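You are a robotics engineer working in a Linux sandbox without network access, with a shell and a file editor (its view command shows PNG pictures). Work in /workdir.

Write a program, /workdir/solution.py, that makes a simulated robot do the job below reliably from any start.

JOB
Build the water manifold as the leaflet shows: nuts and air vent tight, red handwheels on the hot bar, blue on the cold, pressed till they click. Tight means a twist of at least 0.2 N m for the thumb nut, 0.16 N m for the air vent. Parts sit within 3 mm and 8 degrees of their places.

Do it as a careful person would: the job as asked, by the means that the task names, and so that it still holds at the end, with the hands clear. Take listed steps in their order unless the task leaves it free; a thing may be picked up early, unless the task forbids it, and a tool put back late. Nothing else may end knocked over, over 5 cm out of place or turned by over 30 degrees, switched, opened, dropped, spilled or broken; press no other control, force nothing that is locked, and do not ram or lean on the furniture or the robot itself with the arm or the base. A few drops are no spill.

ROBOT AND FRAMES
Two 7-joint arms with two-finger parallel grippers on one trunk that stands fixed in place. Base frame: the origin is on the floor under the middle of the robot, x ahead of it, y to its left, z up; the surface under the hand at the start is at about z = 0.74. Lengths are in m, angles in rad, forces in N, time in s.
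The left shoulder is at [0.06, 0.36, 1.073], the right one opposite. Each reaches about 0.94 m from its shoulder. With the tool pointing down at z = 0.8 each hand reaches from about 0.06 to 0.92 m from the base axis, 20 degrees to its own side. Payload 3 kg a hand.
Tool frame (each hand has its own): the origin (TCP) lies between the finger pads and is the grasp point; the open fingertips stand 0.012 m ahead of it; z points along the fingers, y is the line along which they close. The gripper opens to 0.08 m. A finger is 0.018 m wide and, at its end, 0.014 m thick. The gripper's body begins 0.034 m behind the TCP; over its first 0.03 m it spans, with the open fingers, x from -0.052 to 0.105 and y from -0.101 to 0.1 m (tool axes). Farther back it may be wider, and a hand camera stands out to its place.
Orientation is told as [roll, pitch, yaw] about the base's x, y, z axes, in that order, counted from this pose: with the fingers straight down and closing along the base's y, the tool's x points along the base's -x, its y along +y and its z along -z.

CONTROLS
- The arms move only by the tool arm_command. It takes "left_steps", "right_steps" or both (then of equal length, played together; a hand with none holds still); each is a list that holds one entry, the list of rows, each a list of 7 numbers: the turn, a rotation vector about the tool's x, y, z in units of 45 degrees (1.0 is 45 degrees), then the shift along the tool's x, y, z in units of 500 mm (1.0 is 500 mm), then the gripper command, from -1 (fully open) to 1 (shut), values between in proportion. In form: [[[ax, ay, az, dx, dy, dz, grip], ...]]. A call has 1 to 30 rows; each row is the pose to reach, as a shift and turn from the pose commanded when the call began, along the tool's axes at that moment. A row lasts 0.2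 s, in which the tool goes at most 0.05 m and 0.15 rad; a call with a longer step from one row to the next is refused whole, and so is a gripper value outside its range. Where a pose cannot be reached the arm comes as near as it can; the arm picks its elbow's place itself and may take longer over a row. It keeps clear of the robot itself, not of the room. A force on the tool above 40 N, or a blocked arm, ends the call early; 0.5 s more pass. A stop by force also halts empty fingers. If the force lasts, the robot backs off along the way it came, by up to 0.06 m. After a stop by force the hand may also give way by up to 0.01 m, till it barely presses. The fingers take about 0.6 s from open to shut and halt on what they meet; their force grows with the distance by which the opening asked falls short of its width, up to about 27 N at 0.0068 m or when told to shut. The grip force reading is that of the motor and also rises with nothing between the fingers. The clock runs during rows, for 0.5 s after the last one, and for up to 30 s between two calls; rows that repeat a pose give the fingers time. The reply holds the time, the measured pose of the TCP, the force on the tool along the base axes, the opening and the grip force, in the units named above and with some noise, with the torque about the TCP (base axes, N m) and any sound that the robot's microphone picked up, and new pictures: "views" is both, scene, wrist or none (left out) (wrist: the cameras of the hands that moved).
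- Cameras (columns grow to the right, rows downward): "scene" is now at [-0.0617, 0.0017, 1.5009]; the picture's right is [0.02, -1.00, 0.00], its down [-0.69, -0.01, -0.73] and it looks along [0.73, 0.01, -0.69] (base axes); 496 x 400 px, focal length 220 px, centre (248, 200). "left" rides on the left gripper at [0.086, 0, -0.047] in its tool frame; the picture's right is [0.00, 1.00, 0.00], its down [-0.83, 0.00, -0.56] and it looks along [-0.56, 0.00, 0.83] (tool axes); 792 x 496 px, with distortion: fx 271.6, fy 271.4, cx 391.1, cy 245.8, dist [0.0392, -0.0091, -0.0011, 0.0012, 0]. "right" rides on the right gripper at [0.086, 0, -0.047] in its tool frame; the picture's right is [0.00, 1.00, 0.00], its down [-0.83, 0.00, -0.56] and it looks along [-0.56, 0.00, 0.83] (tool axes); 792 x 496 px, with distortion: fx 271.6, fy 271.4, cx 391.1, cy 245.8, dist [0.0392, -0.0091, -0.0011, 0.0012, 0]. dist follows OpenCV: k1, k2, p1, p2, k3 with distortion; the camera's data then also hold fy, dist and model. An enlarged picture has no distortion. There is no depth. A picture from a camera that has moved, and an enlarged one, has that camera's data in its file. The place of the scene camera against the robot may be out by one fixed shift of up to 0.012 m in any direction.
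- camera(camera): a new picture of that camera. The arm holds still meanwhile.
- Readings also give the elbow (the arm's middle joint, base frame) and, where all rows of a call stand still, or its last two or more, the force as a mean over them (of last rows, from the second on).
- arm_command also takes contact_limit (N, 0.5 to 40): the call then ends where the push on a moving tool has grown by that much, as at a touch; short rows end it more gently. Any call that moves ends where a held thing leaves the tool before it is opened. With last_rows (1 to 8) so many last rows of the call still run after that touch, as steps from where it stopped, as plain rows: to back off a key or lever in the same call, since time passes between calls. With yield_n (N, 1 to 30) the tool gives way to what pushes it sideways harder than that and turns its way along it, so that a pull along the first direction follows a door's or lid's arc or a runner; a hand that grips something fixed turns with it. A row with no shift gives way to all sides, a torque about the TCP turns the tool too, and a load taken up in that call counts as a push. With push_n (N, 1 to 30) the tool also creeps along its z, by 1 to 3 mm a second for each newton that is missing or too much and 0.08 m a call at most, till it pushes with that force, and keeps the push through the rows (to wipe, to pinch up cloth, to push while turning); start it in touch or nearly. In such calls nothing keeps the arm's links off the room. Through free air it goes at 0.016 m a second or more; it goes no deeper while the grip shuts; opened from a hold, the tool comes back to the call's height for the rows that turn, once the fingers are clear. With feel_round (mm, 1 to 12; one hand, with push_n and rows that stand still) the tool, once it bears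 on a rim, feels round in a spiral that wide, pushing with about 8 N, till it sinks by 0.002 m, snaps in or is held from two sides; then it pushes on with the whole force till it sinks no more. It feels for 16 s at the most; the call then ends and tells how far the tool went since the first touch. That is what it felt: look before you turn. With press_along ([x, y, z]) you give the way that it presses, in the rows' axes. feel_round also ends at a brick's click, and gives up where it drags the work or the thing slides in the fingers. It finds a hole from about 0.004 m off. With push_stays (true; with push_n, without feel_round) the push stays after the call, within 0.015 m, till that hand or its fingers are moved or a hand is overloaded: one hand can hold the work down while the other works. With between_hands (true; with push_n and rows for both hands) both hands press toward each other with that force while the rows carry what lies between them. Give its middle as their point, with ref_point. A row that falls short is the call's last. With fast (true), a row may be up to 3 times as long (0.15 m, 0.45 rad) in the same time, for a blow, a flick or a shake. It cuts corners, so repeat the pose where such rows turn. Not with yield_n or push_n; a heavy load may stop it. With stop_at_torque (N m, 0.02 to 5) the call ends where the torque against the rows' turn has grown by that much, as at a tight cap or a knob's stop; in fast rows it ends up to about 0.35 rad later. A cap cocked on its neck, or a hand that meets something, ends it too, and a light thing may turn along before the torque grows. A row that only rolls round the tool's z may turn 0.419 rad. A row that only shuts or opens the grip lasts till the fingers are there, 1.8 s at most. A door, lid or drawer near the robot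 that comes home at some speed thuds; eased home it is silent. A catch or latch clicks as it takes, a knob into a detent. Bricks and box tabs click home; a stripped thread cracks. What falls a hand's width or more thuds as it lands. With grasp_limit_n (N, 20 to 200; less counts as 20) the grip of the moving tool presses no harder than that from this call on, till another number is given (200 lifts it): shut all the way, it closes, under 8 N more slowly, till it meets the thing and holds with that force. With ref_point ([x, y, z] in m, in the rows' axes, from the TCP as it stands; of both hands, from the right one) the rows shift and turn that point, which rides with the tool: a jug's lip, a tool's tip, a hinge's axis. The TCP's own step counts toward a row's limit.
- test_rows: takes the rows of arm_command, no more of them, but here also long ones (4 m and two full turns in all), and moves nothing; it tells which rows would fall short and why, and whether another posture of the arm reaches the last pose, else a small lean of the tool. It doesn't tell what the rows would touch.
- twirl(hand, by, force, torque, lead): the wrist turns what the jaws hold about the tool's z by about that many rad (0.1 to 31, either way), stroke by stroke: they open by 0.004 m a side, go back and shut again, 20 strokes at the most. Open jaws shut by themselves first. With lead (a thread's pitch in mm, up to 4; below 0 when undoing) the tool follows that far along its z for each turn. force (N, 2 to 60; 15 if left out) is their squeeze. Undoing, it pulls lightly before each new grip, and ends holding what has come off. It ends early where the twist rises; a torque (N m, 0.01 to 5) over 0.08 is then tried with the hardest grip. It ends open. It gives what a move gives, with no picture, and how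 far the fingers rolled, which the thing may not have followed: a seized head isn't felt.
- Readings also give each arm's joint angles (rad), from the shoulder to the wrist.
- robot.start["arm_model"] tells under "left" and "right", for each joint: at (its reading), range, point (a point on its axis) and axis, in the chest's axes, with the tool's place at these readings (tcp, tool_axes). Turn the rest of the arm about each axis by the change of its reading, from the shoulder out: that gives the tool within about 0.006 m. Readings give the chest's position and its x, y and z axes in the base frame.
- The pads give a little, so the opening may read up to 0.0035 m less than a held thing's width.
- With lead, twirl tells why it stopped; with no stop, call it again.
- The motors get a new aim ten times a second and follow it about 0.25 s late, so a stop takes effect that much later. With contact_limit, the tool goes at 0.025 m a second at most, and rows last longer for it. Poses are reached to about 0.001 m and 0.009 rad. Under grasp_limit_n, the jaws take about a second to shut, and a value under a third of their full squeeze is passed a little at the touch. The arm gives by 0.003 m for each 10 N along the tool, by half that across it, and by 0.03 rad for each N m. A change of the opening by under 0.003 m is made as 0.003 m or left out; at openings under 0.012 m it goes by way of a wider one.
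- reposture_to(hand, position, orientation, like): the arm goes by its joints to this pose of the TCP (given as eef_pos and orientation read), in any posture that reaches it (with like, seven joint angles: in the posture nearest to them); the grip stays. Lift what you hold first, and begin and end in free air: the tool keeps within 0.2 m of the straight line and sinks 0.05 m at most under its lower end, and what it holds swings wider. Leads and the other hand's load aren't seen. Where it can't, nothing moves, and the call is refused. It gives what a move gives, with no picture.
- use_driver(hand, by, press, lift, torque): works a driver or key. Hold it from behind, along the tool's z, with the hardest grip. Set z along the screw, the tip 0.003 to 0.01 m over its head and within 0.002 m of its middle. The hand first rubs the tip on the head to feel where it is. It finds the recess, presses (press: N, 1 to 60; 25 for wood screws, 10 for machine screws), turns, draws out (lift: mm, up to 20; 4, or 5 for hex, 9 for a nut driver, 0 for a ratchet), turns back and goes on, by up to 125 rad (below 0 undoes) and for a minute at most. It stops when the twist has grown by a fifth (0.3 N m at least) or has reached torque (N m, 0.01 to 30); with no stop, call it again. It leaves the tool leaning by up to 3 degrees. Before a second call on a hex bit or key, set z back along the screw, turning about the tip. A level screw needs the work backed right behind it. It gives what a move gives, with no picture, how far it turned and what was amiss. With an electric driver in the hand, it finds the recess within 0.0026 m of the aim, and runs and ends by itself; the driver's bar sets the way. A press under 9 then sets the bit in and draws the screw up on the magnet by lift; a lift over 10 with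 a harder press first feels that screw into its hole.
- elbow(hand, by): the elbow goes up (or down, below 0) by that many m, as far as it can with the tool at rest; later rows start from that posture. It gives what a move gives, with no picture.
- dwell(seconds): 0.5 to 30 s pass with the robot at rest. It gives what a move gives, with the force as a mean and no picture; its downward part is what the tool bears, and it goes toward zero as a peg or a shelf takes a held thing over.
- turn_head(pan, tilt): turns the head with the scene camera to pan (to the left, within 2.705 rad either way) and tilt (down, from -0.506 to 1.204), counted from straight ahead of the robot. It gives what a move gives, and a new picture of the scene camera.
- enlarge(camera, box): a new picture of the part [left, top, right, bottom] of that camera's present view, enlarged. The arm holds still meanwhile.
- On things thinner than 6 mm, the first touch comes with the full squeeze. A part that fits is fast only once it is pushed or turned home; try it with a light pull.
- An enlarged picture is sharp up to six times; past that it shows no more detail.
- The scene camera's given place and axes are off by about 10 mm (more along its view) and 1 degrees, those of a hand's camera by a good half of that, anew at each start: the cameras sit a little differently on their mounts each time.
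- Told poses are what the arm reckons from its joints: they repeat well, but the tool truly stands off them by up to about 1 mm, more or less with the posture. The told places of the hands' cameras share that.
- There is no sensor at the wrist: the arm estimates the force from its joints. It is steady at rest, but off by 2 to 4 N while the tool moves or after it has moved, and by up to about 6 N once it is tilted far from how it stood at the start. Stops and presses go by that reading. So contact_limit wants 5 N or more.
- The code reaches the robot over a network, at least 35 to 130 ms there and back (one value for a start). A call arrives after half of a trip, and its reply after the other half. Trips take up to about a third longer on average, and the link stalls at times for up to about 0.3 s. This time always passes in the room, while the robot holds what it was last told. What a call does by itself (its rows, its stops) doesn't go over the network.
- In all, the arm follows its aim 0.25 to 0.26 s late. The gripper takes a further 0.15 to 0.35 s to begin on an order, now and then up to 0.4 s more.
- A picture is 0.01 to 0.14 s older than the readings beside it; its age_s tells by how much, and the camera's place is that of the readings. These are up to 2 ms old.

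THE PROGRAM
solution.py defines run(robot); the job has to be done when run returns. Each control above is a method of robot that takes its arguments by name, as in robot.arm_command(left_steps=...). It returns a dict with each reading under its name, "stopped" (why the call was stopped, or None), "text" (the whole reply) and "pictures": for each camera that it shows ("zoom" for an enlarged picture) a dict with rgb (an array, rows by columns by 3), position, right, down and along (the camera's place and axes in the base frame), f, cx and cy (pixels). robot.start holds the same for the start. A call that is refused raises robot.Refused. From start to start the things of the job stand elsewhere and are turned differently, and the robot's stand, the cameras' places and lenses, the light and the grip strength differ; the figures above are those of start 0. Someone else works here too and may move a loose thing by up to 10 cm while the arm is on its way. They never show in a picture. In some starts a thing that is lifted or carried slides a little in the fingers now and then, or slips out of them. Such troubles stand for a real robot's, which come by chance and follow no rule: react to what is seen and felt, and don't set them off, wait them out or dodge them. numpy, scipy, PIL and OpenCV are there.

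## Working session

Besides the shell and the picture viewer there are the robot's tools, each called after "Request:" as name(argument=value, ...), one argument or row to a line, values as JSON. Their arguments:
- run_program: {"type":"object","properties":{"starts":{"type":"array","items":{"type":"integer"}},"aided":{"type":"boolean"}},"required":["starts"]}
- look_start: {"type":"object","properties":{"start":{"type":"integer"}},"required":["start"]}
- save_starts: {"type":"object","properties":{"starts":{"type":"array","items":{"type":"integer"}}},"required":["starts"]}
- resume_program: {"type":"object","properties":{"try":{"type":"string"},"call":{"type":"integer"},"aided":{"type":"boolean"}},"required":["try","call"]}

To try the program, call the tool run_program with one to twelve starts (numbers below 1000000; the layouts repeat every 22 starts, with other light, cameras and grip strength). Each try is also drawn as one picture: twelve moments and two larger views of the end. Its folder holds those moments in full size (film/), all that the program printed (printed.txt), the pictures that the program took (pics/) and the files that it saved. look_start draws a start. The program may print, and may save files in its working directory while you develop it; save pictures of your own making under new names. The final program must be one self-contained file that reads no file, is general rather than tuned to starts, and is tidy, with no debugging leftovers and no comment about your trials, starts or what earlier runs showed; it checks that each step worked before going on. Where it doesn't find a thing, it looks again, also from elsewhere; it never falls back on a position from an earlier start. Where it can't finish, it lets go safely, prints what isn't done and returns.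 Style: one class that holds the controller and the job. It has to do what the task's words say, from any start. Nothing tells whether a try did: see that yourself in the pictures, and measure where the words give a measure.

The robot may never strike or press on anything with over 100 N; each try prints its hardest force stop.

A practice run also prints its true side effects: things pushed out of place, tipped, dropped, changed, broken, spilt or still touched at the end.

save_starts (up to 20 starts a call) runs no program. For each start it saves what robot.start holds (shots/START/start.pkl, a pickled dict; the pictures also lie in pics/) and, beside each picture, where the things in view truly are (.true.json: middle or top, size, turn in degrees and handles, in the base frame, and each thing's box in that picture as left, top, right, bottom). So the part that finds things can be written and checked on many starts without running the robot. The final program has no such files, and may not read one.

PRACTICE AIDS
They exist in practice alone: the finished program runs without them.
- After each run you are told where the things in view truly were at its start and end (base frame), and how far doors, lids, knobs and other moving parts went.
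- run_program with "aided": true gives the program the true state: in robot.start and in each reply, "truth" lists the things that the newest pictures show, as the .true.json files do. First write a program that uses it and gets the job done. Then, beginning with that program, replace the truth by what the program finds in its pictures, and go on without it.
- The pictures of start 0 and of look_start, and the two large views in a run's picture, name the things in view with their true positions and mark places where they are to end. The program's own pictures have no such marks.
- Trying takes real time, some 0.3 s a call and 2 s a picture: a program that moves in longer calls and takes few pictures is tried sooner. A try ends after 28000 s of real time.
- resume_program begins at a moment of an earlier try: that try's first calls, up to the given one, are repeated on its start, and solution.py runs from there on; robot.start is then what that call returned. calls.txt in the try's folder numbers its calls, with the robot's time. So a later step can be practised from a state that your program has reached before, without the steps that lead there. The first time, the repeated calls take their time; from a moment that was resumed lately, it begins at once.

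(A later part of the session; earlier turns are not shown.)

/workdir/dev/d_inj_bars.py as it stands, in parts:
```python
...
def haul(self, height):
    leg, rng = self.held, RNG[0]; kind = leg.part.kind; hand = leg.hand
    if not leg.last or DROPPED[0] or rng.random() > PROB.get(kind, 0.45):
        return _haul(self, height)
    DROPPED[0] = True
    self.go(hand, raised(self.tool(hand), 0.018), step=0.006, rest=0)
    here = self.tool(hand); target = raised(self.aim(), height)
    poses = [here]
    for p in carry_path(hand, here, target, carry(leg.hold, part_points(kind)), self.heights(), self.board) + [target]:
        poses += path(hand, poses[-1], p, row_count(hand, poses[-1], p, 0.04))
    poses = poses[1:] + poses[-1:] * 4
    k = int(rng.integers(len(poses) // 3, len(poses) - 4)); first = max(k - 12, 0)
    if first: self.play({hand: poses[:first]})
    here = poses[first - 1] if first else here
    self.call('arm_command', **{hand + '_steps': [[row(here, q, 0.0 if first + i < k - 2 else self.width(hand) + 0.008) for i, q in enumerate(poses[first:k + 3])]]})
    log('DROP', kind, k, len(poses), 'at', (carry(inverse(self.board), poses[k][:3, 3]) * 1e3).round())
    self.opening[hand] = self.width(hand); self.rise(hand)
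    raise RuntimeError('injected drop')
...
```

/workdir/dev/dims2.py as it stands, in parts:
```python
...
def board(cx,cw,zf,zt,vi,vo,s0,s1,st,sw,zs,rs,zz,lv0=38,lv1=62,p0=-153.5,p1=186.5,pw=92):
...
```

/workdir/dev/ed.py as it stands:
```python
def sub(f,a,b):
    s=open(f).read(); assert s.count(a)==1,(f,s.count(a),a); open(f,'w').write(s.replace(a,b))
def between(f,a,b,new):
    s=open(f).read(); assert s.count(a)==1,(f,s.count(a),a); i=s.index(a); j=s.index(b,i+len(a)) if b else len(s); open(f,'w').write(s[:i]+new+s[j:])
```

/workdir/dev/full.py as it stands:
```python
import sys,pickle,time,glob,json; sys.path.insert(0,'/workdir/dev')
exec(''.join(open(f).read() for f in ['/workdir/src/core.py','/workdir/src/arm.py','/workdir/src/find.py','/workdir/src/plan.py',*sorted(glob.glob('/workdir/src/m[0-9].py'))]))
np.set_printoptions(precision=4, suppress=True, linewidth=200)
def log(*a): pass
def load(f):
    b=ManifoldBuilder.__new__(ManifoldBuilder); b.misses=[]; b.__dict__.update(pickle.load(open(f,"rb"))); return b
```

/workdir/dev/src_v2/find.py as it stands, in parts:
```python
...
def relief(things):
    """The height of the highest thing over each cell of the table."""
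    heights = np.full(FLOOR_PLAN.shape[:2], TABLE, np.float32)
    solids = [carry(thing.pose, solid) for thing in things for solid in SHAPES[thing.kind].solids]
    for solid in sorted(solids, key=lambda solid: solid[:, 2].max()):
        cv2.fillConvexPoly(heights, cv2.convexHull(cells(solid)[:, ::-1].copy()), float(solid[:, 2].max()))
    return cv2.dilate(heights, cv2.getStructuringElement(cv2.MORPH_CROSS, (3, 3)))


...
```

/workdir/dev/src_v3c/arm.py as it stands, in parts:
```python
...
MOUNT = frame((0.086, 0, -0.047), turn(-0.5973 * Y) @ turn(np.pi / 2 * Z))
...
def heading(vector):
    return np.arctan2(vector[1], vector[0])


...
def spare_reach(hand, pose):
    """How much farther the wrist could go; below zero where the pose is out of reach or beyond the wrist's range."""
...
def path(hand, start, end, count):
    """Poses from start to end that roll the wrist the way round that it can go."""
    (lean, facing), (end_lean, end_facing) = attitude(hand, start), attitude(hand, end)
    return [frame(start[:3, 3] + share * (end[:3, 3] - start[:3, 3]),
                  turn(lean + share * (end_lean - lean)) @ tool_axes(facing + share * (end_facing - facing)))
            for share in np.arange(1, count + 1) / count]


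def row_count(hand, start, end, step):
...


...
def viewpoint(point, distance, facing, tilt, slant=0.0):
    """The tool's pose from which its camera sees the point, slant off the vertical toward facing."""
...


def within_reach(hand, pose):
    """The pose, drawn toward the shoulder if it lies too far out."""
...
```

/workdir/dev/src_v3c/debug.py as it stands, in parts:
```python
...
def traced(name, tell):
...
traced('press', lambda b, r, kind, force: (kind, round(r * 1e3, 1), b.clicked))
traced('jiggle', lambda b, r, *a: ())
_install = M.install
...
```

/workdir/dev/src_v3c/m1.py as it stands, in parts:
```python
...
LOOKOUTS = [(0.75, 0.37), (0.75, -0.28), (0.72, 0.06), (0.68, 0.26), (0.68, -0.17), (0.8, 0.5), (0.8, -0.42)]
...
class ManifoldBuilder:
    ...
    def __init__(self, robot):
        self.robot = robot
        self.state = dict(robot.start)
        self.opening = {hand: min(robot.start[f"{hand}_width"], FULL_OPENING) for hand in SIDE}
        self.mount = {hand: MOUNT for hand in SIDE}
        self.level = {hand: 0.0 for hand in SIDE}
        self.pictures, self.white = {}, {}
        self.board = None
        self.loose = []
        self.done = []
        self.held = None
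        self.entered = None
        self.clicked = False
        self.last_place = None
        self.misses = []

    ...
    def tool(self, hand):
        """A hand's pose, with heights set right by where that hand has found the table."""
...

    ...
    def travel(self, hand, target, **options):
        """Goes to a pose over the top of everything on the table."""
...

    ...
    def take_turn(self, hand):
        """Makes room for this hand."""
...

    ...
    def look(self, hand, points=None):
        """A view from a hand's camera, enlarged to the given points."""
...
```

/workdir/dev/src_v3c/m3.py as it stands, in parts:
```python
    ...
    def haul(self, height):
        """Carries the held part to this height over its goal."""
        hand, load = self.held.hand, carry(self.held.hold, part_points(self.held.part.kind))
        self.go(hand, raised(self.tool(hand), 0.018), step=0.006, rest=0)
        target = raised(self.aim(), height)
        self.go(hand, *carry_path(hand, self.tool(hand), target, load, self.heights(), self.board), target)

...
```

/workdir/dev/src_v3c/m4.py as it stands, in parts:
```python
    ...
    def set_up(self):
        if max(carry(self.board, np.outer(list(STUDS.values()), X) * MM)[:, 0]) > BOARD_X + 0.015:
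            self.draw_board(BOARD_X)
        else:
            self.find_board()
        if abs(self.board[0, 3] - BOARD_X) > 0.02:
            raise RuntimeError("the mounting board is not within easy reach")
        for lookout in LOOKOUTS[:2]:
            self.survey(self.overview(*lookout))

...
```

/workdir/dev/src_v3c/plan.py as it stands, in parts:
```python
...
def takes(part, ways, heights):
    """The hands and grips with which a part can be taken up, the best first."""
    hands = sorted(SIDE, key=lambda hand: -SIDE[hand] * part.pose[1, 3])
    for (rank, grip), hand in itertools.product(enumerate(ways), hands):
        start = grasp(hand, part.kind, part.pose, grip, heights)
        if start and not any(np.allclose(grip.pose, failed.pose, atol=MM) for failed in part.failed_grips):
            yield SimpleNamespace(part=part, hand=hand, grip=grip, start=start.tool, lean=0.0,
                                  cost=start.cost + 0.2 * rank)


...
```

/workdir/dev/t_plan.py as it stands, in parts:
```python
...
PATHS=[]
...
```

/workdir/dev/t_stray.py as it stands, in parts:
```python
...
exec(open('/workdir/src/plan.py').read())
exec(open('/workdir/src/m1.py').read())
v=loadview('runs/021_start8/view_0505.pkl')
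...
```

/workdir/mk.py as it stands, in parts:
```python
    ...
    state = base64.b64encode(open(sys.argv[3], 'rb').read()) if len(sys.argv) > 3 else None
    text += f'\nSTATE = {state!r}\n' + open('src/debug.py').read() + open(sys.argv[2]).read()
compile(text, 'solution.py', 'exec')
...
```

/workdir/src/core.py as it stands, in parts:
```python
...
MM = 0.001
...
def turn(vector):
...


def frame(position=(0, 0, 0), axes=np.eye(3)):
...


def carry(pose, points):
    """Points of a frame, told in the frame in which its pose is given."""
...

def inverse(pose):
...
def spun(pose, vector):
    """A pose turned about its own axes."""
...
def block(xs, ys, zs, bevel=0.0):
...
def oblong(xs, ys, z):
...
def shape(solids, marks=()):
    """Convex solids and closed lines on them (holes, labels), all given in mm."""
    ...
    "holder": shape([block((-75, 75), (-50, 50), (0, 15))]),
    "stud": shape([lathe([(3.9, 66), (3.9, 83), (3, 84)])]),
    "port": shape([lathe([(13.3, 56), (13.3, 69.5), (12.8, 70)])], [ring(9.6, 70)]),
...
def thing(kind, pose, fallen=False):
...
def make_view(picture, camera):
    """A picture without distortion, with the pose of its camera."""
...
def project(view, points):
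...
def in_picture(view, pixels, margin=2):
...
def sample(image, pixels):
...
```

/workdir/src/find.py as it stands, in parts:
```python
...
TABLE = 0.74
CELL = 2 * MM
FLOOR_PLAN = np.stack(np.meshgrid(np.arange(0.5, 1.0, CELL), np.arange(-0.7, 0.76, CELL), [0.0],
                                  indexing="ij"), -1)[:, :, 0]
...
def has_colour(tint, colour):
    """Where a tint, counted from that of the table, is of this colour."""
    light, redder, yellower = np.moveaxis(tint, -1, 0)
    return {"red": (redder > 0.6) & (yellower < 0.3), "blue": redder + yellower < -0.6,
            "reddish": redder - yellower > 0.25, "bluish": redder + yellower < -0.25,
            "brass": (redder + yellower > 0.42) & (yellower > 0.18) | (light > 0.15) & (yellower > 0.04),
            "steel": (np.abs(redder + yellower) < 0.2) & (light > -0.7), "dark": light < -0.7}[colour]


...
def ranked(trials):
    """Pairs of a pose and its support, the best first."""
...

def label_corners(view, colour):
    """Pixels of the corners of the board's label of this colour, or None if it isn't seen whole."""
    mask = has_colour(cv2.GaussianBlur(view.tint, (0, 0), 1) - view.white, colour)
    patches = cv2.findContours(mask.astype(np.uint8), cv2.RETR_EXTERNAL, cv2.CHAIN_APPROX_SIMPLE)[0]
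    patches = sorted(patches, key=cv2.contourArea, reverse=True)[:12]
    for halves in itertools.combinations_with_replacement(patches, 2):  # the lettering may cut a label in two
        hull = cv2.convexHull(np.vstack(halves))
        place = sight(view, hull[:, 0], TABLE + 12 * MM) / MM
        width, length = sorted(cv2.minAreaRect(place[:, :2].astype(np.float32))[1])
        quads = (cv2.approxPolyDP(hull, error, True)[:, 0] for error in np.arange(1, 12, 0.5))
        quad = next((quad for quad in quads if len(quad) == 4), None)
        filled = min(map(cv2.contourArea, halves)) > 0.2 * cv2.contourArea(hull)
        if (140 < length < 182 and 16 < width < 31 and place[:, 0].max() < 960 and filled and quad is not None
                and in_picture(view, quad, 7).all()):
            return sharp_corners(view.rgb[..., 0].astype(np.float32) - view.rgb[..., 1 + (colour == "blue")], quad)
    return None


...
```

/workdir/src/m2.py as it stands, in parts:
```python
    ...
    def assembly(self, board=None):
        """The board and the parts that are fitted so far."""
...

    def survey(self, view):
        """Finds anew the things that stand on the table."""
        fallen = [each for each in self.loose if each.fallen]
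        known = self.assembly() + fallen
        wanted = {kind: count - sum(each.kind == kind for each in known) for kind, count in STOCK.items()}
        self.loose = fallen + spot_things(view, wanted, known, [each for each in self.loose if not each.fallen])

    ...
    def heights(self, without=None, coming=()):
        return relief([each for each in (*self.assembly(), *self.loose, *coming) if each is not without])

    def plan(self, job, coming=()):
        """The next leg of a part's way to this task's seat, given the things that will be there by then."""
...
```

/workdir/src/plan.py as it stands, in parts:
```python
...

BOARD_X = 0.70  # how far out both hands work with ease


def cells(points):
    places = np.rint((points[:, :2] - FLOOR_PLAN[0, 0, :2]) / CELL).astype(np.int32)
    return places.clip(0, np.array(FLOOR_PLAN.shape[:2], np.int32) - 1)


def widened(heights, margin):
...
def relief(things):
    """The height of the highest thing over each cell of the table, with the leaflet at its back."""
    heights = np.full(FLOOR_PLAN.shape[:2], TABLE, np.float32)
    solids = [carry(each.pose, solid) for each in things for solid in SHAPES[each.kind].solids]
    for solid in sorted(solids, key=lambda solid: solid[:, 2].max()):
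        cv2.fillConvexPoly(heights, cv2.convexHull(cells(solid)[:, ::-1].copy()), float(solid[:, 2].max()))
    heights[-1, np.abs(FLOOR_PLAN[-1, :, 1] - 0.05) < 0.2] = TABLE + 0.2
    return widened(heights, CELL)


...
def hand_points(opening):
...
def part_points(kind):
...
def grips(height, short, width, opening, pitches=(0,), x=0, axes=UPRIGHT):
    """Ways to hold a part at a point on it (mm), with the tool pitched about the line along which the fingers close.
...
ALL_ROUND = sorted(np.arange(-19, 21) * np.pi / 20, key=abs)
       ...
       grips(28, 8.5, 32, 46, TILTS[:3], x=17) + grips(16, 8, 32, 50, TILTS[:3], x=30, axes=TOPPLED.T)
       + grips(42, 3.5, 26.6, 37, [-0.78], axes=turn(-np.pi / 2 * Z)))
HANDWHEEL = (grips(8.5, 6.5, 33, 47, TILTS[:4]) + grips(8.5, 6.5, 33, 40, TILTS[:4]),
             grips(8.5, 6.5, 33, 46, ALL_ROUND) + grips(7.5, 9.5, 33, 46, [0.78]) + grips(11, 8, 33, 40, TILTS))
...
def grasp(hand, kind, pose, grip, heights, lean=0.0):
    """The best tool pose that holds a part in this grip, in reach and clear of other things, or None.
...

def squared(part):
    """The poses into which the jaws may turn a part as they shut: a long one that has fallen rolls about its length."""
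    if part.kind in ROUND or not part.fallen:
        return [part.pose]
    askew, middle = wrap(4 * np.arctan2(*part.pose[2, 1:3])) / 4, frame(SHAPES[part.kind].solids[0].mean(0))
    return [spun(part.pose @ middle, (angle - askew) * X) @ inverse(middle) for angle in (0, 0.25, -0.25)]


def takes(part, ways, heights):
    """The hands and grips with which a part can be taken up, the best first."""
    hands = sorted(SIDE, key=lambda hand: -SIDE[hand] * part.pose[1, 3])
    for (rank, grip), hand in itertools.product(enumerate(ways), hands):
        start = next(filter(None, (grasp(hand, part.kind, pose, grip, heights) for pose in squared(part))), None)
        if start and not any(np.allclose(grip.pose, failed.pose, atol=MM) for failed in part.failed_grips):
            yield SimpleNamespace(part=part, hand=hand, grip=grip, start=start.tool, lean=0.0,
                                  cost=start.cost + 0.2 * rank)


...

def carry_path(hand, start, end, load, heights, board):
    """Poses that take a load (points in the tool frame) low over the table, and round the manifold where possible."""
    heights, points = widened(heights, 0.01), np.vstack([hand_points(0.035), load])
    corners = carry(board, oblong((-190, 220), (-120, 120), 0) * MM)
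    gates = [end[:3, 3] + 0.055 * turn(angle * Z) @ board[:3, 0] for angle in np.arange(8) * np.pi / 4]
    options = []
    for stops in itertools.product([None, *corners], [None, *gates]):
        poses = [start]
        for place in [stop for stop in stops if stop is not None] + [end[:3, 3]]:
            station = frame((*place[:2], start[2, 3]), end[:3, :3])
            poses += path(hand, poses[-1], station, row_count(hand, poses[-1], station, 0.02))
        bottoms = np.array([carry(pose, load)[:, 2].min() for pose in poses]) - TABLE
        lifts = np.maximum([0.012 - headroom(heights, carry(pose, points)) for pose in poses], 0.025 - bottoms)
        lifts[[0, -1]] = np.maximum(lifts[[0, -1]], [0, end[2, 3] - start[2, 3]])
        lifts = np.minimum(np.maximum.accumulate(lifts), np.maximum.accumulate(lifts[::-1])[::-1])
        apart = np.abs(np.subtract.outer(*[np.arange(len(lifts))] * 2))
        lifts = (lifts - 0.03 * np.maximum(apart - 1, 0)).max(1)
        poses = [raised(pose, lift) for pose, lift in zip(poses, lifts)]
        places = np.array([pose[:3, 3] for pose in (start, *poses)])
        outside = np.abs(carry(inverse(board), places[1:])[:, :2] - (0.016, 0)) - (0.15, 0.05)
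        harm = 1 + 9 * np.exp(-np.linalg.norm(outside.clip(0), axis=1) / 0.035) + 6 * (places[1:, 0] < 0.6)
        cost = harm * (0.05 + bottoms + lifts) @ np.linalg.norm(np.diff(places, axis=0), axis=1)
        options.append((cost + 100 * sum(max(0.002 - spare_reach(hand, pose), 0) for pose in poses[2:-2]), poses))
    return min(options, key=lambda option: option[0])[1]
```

View /workdir/v/a.png

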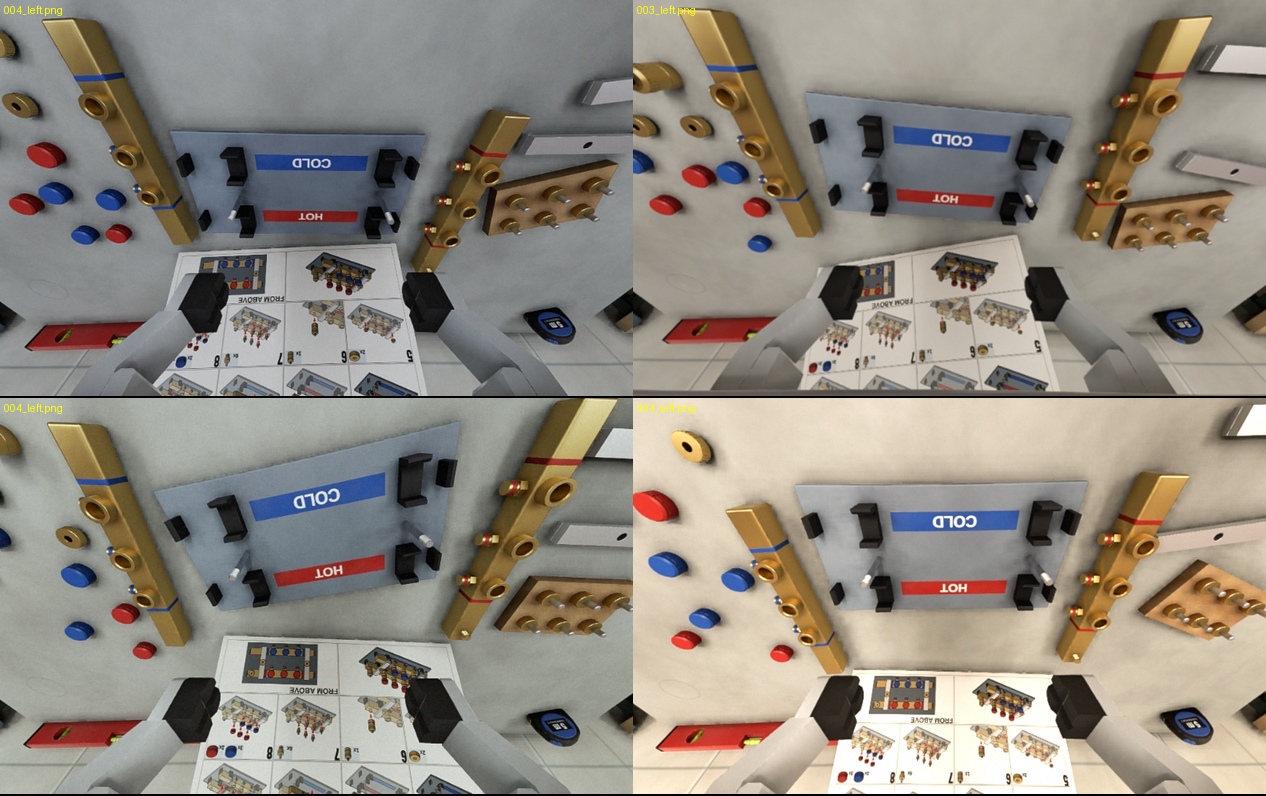

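```bash
cd /workdir; cat > /tmp/e.py <<'E'
exec(open('dev/ed.py').read())
f='src/find.py'
sub(f,'"reddish": redder - yellower > 0.25,','"reddish": (redder > 0.25) & (redder - yellower > 0.25),\n           ')
sub(f,'''def label_corners(''','''def leaflet_foot(view):
    """The leaflet's pose, from the long straight step between table and paper, and how clearly that is seen."""
    grid = np.stack(np.meshgrid(np.arange(-0.13, 0.13, CELL), np.arange(-0.42, 0.42, 0.005), [0], indexing="ij"), -1)
    trials = []
    for angle in np.arange(-0.45, 0.45, 0.01):
        places = carry(frame((0.99, 0.04, TABLE), turn(angle * Z)), grid[:, :, 0])
        pixels = project(view, places)
        light = sample(view.tint, pixels)[..., 0]
        step = ((light[5:] - light[:-5]) / 0.15).clip(-1, 1) * in_picture(view, pixels[5:])
        merit = cv2.blur(step, (83, 1), borderType=cv2.BORDER_CONSTANT)
        i, j = np.unravel_index(merit.argmax(), merit.shape)
        trials.append((frame(places[i + 2, j], turn(angle * Z)), merit[i, j]))
    return ranked(trials)[0]


def label_corners(''')
E
python3 /tmp/e.py; cat > /tmp/l.py <<'E'
exec(open('/workdir/dev/full.py').read()); import json
from PIL import Image
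runs=sorted(glob.glob('runs/025_*'))+[f'runs/030_start{k}' for k in (3,4,5,6,7,8,9,10)]+['runs/029_start2']
tiles=[]
for r in runs:
    b=load(sorted(glob.glob(r+'/state*'))[0]); f=sorted(glob.glob(r+'/pics/*left.png'))[1]
    p=json.load(open(f[:-3]+'json')); p['rgb']=np.array(Image.open(f).convert('RGB'))
    cam=frame(p['position'],Rotation.from_matrix(np.c_[p['right'],p['down'],p['along']]).as_matrix())
    v=make_view(p,frame(-b.level['left']*Z)@cam@inverse(MOUNT)@b.mount['left']); t=time.time()
    pose,m=leaflet_foot(v); print(r[-3:],pose[:2,3].round(3),round(heading(pose[:3,0]),2),round(float(m),2),end=' | ')
    im=v.rgb.copy()
    for lean,c in ((0.2,(255,0,0)),(0.35,(0,255,0)),(0.5,(0,0,255))):
        q=project(v,carry(spun(pose,lean*Y),[(0,-.208,.25),(0,-.208,0),(0,.208,0),(0,.208,.25)]))
        cv2.polylines(im,[q.round().astype(np.int32)],False,c,1)
    tiles.append(im[250:,100:700])
cv2.imwrite('v/a.png',np.vstack([np.hstack(tiles[i:i+3]) for i in range(0,21,3)][::2])[...,::-1])
E
OMP_NUM_THREADS=1 python3 /tmp/l.py
```

```text
100 [1.061 0.031] 0.09 1.0 | 101 [1.009 0.066] 0.05 0.96 | 102 [1.018 0.112] -0.13 0.95 | 103 [0.914 0.105] -0.07 1.0 | 104 [1.03  0.038] -0.04 0.84 | 105 [1.038 0.141] 0.19 0.89 | 106 [1.019 0.069] -0.03 1.0 | 107 [1.028 0.047] 0.05 0.99 | 108 [ 0.946 -0.075] 0.0 1.0 | 109 [ 0.935 -0.057] -0.05 1.0 | 110 [0.963 0.028] 0.06 1.0 | 111 [1.032 0.141] -0.12 1.0 | rt3 [1.04  0.078] 0.05 1.0 | rt4 [1.011 0.064] -0.06 1.0 | rt5 [1.007 0.083] 0.16 1.0 | rt6 [0.939 0.029] 0.22 0.9 | rt7 [0.933 0.003] 0.03 1.0 | rt8 [1.015 0.06 ] 0.18 1.0 | rt9 [0.86 0.01] -0.16 0.78 | t10 [0.988 0.145] 0.0 1.0 | rt2 [0.97 0.13] 0.0 1.0 | 
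```

View /workdir/v/a.png

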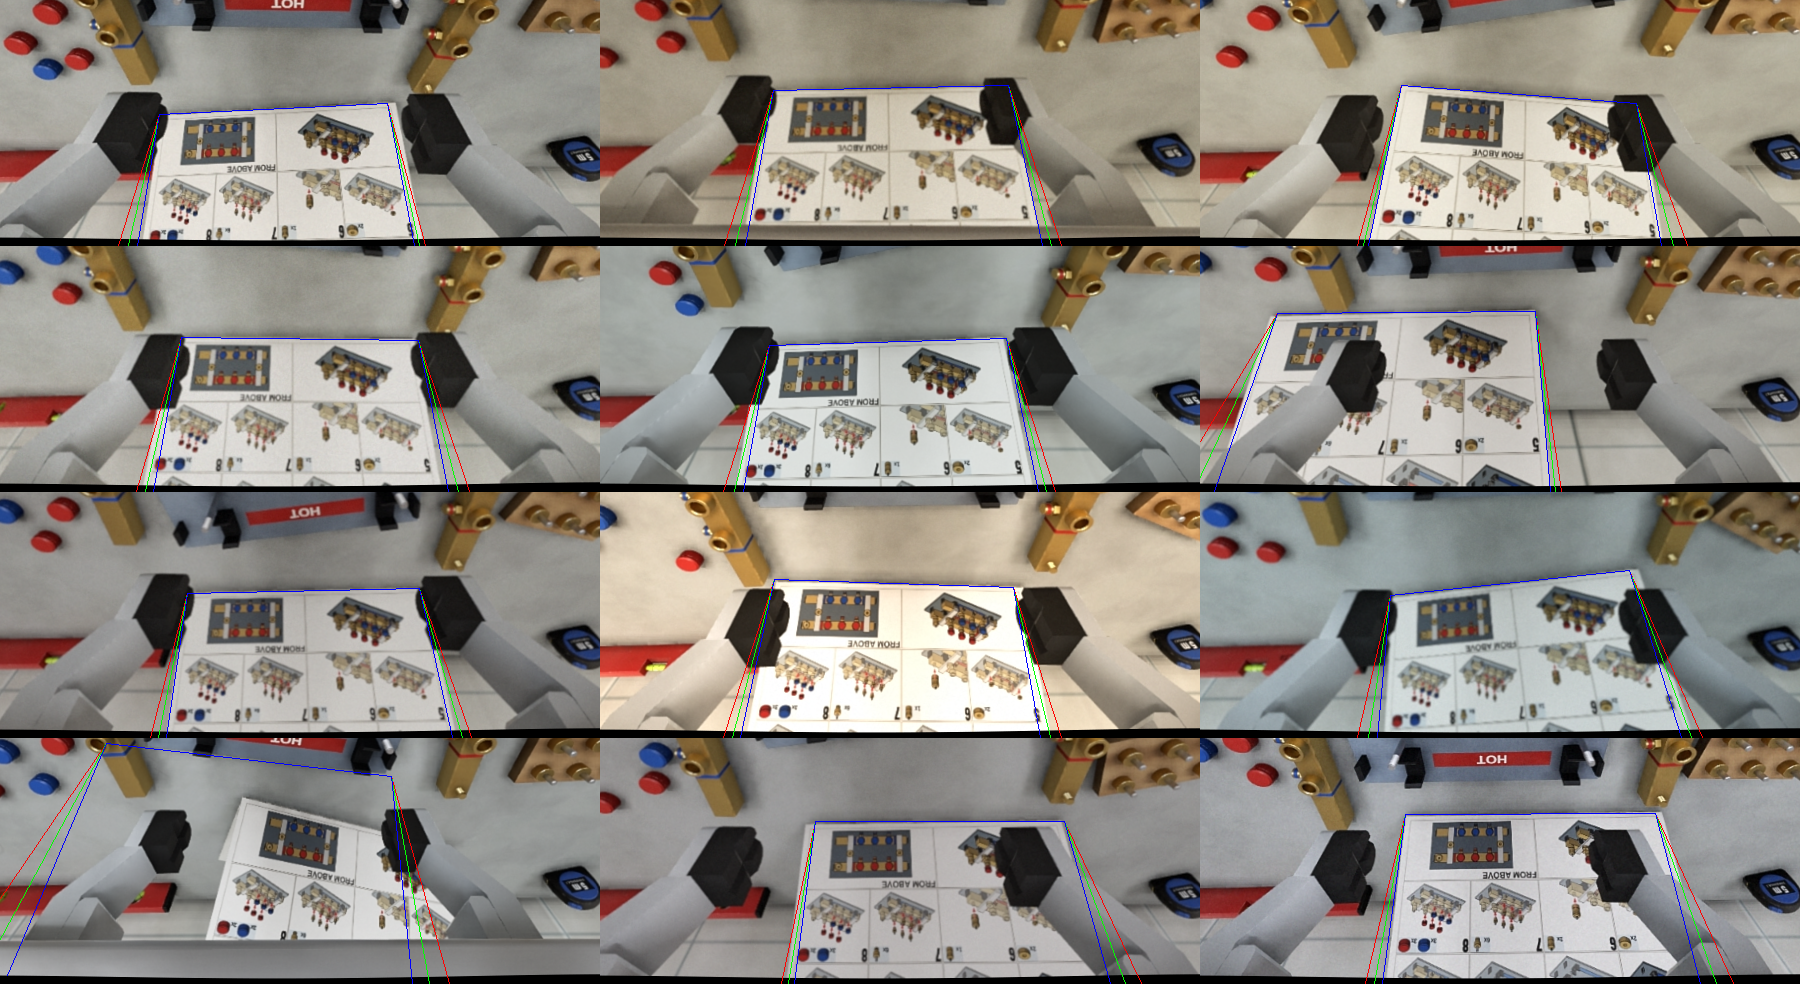

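```bash
cd /workdir; cat > /tmp/e.py <<'E'
exec(open('dev/ed.py').read())
f='src/core.py'
sub(f,'''    "stud": shape(''','''    "leaflet": shape([block((x - 12, 130), (-228, 228), (0, 25 + 2.7 * x)) for x in range(0, 110, 6)]),
    "stud": shape(''')
f='src/find.py'
sub(f,'''(redder - yellower > 0.25),
            "bluish"''','''(redder - yellower > 0.25), "bluish"''')
f='src/plan.py'
sub(f,'''both hands work with ease
''','''both hands work with ease
RELIEF_SIZE = (330, FLOOR_PLAN.shape[1])
''')
sub(f,'np.array(FLOOR_PLAN.shape[:2], np.int32) - 1','np.array(RELIEF_SIZE, np.int32) - 1')
sub(f,''' cell of the table, with the leaflet at its back."""
    heights = np.full(FLOOR_PLAN.shape[:2],''',''' cell of the table."""
    heights = np.full(RELIEF_SIZE,''')
sub(f,'''    heights[-1, np.abs(FLOOR_PLAN[-1, :, 1] - 0.05) < 0.2] = TABLE + 0.2
''','')
between(f,'def squared(part):','def takes(','')
sub(f,'next(filter(None, (grasp(hand, part.kind, pose, grip, heights) for pose in squared(part))), None)','grasp(hand, part.kind, part.pose, grip, heights)')
sub(f,'''       + grips(42, 3.5, 26.6, 37, [-0.78], axes=turn(-np.pi / 2 * Z)))
''','''       + [grip for way in (1, -1) for grip in grips(42, 3.5, 26.6, 37, ALL_ROUND[:21], axes=turn(way * np.pi / 2 * Z))])
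''')
between(f,'def carry_path(','        bottoms =','''def detours(kind, start, end, board):
    """Ways to carry a part, as lists of stations: small parts go round the manifold, bars come in along their seat.

    A bar may first be drawn back, for room to turn in."""
    def station(place):
        return frame((*place[:2], start[2, 3]), end[:3, :3])

    if kind.endswith("bar"):
        first = [frame(-way * X) @ start for way in (0.03, 0.06, 0.09, 0.12)]
        second = [station(end[:3, 3] + board[:3, :3] @ (x, y, 0))
                  for x in (-0.26, -0.2, 0.2, 0.26) for y in (-0.025, 0, 0.025)]
    else:
        first = map(station, carry(board, oblong((-190, 220), (-120, 120), 0) * MM))
        second = [station(end[:3, 3] + 0.055 * turn(step * np.pi / 4 * Z) @ board[:3, 0]) for step in range(8)]
    return [[stop for stop in stops if stop is not None] + [station(end[:3, 3])]
            for stops in itertools.product([None, *first], [None, *second])]


def fall_risk(kind, places, board):
    """How bad it would be if a part fell at each of these places: at the table's edge, or into the manifold."""
    if kind.endswith("bar"):
        return 1 + 20 * np.exp((0.55 - places[:, 0]) / 0.04) + 3 * (places[:, 0] > 0.8)
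    outside = np.abs(carry(inverse(board), places)[:, :2] - (0.016, 0)) - (0.15, 0.05)
    return 1 + 9 * np.exp(-np.linalg.norm(outside.clip(0), axis=1) / 0.035) + 6 * (places[:, 0] < 0.6)


def carry_path(leg, start, end, heights, board):
    """Tool poses that take the held part low over the table, on the way where a fall would do least harm."""
    hand, kind, load = leg.hand, leg.part.kind, carry(leg.hold, part_points(leg.part.kind))
    heights, points = widened(heights, 0.01), np.vstack([hand_points(0.035), load])
    options = []
    for stations in detours(kind, start, end, board):
        poses = [start]
        for station in stations:
            poses += path(hand, poses[-1], station, row_count(hand, poses[-1], station, 0.02))
''')
between(f,'        outside = np.abs(carry(inverse(board), places[1:])','        options.append((cost + 100','''        harm = fall_risk(kind, places[1:], board) * (0.05 + bottoms + lifts)
        cost = harm @ np.linalg.norm(np.diff(places, axis=0), axis=1)
''')
f='src/m3.py'
sub(f,'''        hand, load = self.held.hand, carry(self.held.hold, part_points(self.held.part.kind))
''','''        hand = self.held.hand
''')
sub(f,'carry_path(hand, self.tool(hand), target, load, self.heights(), self.board)','carry_path(self.held, self.tool(hand), target, self.heights(), self.board)')
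f='src/m1.py'
sub(f,'''        self.board = None
''','''        self.board = None
        self.leaflet = None
''')
f='src/m2.py'
sub(f,'''    def survey(''','''    def find_leaflet(self):
        """Finds the leaflet's stand, which hands and loads must keep clear of."""
        trials = []
        for y in (0.04, -0.08, 0.14):
            self.take_turn("right")
            self.travel("right", within_reach("right", viewpoint(np.array([0.95, y, TABLE]), 0.4, 0.0, 0.9, -0.55)))
            trials = ranked(trials + [leaflet_foot(self.look("right"))])
            if trials[0][1] > 0.8:
                break
        self.leaflet = thing("leaflet", trials[0][0])

    def survey(''')
sub(f,'''        return relief([each for each in (*self.assembly(), *self.loose, *coming) if each is not without])''','''        return relief([each for each in (self.leaflet, *self.assembly(), *self.loose, *coming) if each is not without])''')
sub('src/m4.py','''        for lookout in LOOKOUTS[:2]:
''','''        self.find_leaflet()
        for lookout in LOOKOUTS[:2]:
''')
for f in ('dev/d_inject.py','dev/d_inj_bars.py'):
    sub(f,'carry_path(hand, here, target, carry(leg.hold, part_points(kind)), self.heights(), self.board)','carry_path(leg, here, target, self.heights(), self.board)')
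sub('src/debug.py',"traced('jiggle'","traced('find_leaflet', lambda b, r: (b.leaflet.pose[:2, 3], round(heading(b.leaflet.pose[:3, 0]), 2)))\ntraced('jiggle'")
E
python3 /tmp/e.py; sed -n '/^def carry_path/,$p' src/plan.py; sed -n '/^def has_colour/,/^def has_paint/p' src/find.py; cat dev/t_plan.py
```

```text
def carry_path(leg, start, end, heights, board):
    """Tool poses that take the held part low over the table, on the way where a fall would do least harm."""
    hand, kind, load = leg.hand, leg.part.kind, carry(leg.hold, part_points(leg.part.kind))
    heights, points = widened(heights, 0.01), np.vstack([hand_points(0.035), load])
    options = []
    for stations in detours(kind, start, end, board):
        poses = [start]
        for station in stations:
            poses += path(hand, poses[-1], station, row_count(hand, poses[-1], station, 0.02))
        bottoms = np.array([carry(pose, load)[:, 2].min() for pose in poses]) - TABLE
        lifts = np.maximum([0.012 - headroom(heights, carry(pose, points)) for pose in poses], 0.025 - bottoms)
        lifts[[0, -1]] = np.maximum(lifts[[0, -1]], [0, end[2, 3] - start[2, 3]])
        lifts = np.minimum(np.maximum.accumulate(lifts), np.maximum.accumulate(lifts[::-1])[::-1])
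        apart = np.abs(np.subtract.outer(*[np.arange(len(lifts))] * 2))
        lifts = (lifts - 0.03 * np.maximum(apart - 1, 0)).max(1)
        poses = [raised(pose, lift) for pose, lift in zip(poses, lifts)]
        places = np.array([pose[:3, 3] for pose in (start, *poses)])
        harm = fall_risk(kind, places[1:], board) * (0.05 + bottoms + lifts)
        cost = harm @ np.linalg.norm(np.diff(places, axis=0), axis=1)
        options.append((cost + 100 * sum(max(0.002 - spare_reach(hand, pose), 0) for pose in poses[2:-2]), poses))
    return min(options, key=lambda option: option[0])[1]
def has_colour(tint, colour):
    """Where a tint, counted from that of the table, is of this colour."""
    light, redder, yellower = np.moveaxis(tint, -1, 0)
    return {"red": (redder > 0.6) & (yellower < 0.3), "blue": redder + yellower < -0.6,
            "reddish": (redder > 0.25) & (redder - yellower > 0.25), "bluish": redder + yellower < -0.25,
            "brass": (redder + yellower > 0.42) & (yellower > 0.18) | (light > 0.15) & (yellower > 0.04),
            "steel": (np.abs(redder + yellower) < 0.2) & (light > -0.7), "dark": light < -0.7}[colour]


def has_paint(view, kind, pose):
exec(open('/workdir/dev/full.py').read())
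def load2(f):
    b=load(f); b.done=[j for j in TASKS if j.name in [d.name for d in b.done]]; b.loose=[thing(t.kind,t.pose) for t in b.loose]; return b
def show(b,job,leg,t0,force=False):
    gi=([g is leg.grip for g in sum(GRIPS[job.kind],[])]+[True]).index(True)
    tl=lambda p:round(float(attitude(leg.hand,p)[0]@turn(attitude(leg.hand,p)[1]*Z)@-Y),2)
    if force or not leg.last or gi or leg.cost>8: print('  ',job.name,leg.hand,'grip',gi,'tilt',tl(leg.start),tl(leg.end),'cost',round(leg.cost,1),leg.part.pose[:2,3],'' if leg.last else ('->',leg.goal[:2,3],leg.goal[:3,2].round(1)),round(time.time()-t0,1))
def sim(b,job,coming=(),force=False,take=True):
    for _ in range(6):
        t0=time.time(); leg=b.plan(job,coming); show(b,job,leg,t0,force)
        if leg.last and not take: return
        b.loose=[o for o in b.loose if o is not leg.part]
        load_=carry(inverse(leg.grip.pose),part_points(job.kind)); t0=time.time()
        ps=carry_path(leg.hand,raised(leg.start,.018),raised(leg.end,ENTRY[job.kind][0]*MM+.008 if leg.last else .014),load_,b.heights(),b.board)
        PATHS.append((job,leg,ps,time.time()-t0))
        if leg.last: return
        b.loose.append(thing(job.kind,leg.goal if leg.grip.widths[0]!=0.005 or 0 else resting(job.kind,(leg.end@inverse(leg.start)@leg.part.pose)[:3,:3],leg.goal[:3,3]),leg.part.fallen))
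PATHS=[]
if __name__=='__main__':
  for f in sys.argv[1:]:
    b=load2(f); print(f,len(b.loose)); PATHS.clear(); im=np.clip((b.heights()-TABLE)*2500,0,255).astype(np.uint8)
    for job in TASKS[len(b.done):]:
        try:
            if job is TASKS[0]: sim(b,TASKS[1],[thing(job.kind,b.board@job.seat)],take=False)
            sim(b,job)
        except RuntimeError as e: print('  ',job.name,'FAIL',e)
        b.done.append(job)
    im=cv2.cvtColor(cv2.resize(im,None,fx=2,fy=2),cv2.COLOR_GRAY2BGR)
    for job,leg,ps,t in PATHS:
        P=np.array([p[:3,3] for p in ps]); c=(cells(P)[:,::-1]*2)
        for a,d,z in zip(c,c[1:],P[:,2]): k=int(np.clip((z-.77)/.12,0,1)*255); cv2.line(im,tuple(map(int,a)),tuple(map(int,d)),(255-k,128,k),1)
    cv2.imwrite('v/a.png',im[::-1,::-1]); print('  path time',round(max(p[3] for p in PATHS),1),'min spare',round(min(spare_reach(l.hand,p) for j,l,ps,t in PATHS for p in ps),4))
```

```bash
cd /workdir; cat > /tmp/e.py <<'E'
exec(open('dev/ed.py').read())
f='dev/t_plan.py'
sub(f,"for t in b.loose]; return b","""for t in b.loose]
    if getattr(b,'leaflet',None) is None:
        from PIL import Image
        g=sorted(glob.glob(f.rsplit('/',1)[0]+'/pics/*left.png'))[1]; p=json.load(open(g[:-3]+'json')); p['rgb']=np.array(Image.open(g).convert('RGB'))
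        cam=frame(p['position'],Rotation.from_matrix(np.c_[p['right'],p['down'],p['along']]).as_matrix())
        pose,m=leaflet_foot(make_view(p,cam@inverse(MOUNT)@b.mount['left']))
        b.leaflet=thing('leaflet',pose if m>0.8 else frame((0.99,0.08,TABLE),turn(-0.27*Z)))
    return b""")
sub(f,"leg=b.plan(job,coming); show","leg=b.plan(job,coming)\n        if not leg: raise RuntimeError('NONE')\n        show")
sub(f,"load_=carry(inverse(leg.grip.pose),part_points(job.kind)); t0","leg.hold=inverse(leg.grip.pose); t0")
sub(f,"carry_path(leg.hand,","carry_path(leg,"); sub(f,",load_,",",")
sub(f,"if force or not leg.last or gi or leg.cost>8:","if force or (V and (not leg.last or gi or leg.cost>8)):")
sub(f,"PATHS=[]\n","PATHS=[]; V=len(sys.argv)<3; TILES=[]\n")
sub(f,"print(f,len(b.loose));","print(f[5:17],len(b.loose),end=' ');")
between(f,"    cv2.imwrite('v/a.png'",None,"""    for job,leg,ps,t in PATHS:
        if job.kind.endswith('bar'):
            for p in ps[::3]+ps[-1:]: cv2.polylines(im,[cells(carry(p@leg.hold,[(-.135,0,0),(.168,0,0)]))[:,::-1]*2],False,(0,255,0),1)
    TILES.append(cv2.resize(im[::-1,::-1][60:,220:1200],None,fx=0.5,fy=0.5,interpolation=cv2.INTER_AREA) if not V else im[::-1,::-1])
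    print('legs',len(PATHS),'t',round(max(p[3] for p in PATHS),1),'spare',round(min(spare_reach(l.hand,p) for j,l,ps,t in PATHS for p in ps),3),'top',[round(max(p[2,3] for p in ps),3) for j,l,ps,t in PATHS if j.kind.endswith('bar')],round(max(p[2,3] for j,l,ps,t in PATHS for p in ps),3),flush=True)
  TILES+=[TILES[0]*0]*(-len(TILES)%3*(not V)); cv2.imwrite('v/a.png',np.vstack([np.hstack(TILES[i:i+3]) for i in range(0,len(TILES),3)]))
""")
E
python3 /tmp/e.py; export OMP_NUM_THREADS=1; time python3 dev/t_plan.py $(for r in runs/025_* runs/029_start2 runs/030_start{3,4,5,6,7,8,9,10}; do ls $r/state*hot_bar* | head -1; done) 2>&1 | sed 's/np.float64//g'
```

```text
025_start100 20 legs 23 t 0.8 spare 0.002 top [(0.802), (0.818), (0.858)] 0.877
025_start101 20 legs 22 t 0.8 spare 0.004 top [(0.787), (0.818), (0.858)] 0.869
025_start102 20 legs 21 t 0.9 spare 0.003 top [(0.788), (0.818), (0.86)] 0.867
025_start103 20    right clamp FAIL NONE
legs 21 t 0.8 spare 0.003 top [(0.788), (0.816), (0.825)] 0.89
025_start104 20 legs 20 t 0.8 spare 0.003 top [(0.818), (0.858)] 0.867
025_start105 20 legs 21 t 0.8 spare 0.002 top [(0.787), (0.816), (0.858)] 0.867
025_start106 20 legs 20 t 0.8 spare 0.002 top [(0.818), (0.858)] 0.867
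025_start107 20 legs 23 t 0.8 spare 0.003 top [(0.791), (0.816), (0.824)] 0.867
025_start108 20 legs 21 t 0.8 spare 0.004 top [(0.788), (0.816), (0.819)] 0.869
025_start109 20 legs 21 t 0.8 spare 0.002 top [(0.8), (0.816), (0.86)] 0.869
025_start110 20 legs 22 t 0.8 spare 0.005 top [(0.787), (0.816), (0.858)] 0.869
025_start111 20 legs 21 t 0.8 spare 0.003 top [(0.787), (0.818), (0.858)] 0.877
029_start2/s 19    right nut FAIL no nut is to be seen
legs 19 t 0.8 spare 0.003 top [(0.818), (0.858)] 0.877
030_start3/s 20 legs 21 t 0.8 spare 0.002 top [(0.788), (0.818), (0.823)] 0.877
030_start4/s 19    right nut FAIL no nut is to be seen
legs 20 t 0.8 spare 0.004 top [(0.816), (0.858)] 0.869
030_start5/s 20 legs 21 t 0.8 spare 0.003 top [(0.788), (0.818), (0.861)] 0.869
030_start6/s 20 legs 21 t 0.9 spare 0.002 top [(0.787), (0.816), (0.858)] 0.921
030_start7/s 20 legs 21 t 0.9 spare 0.002 top [(0.788), (0.818), (0.861)] 0.877
030_start8/s 20 legs 21 t 0.9 spare 0.004 top [(0.816), (0.858)] 0.869
030_start9/s 20 legs 21 t 0.9 spare 0.004 top [(0.788), (0.816), (0.86)] 0.869
030_start10/ 20 legs 22 t 0.9 spare 0.004 top [(0.787), (0.816), (0.858)] 0.871
real	6m54.865s
user	6m53.782s
sys	0m0.321s
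```

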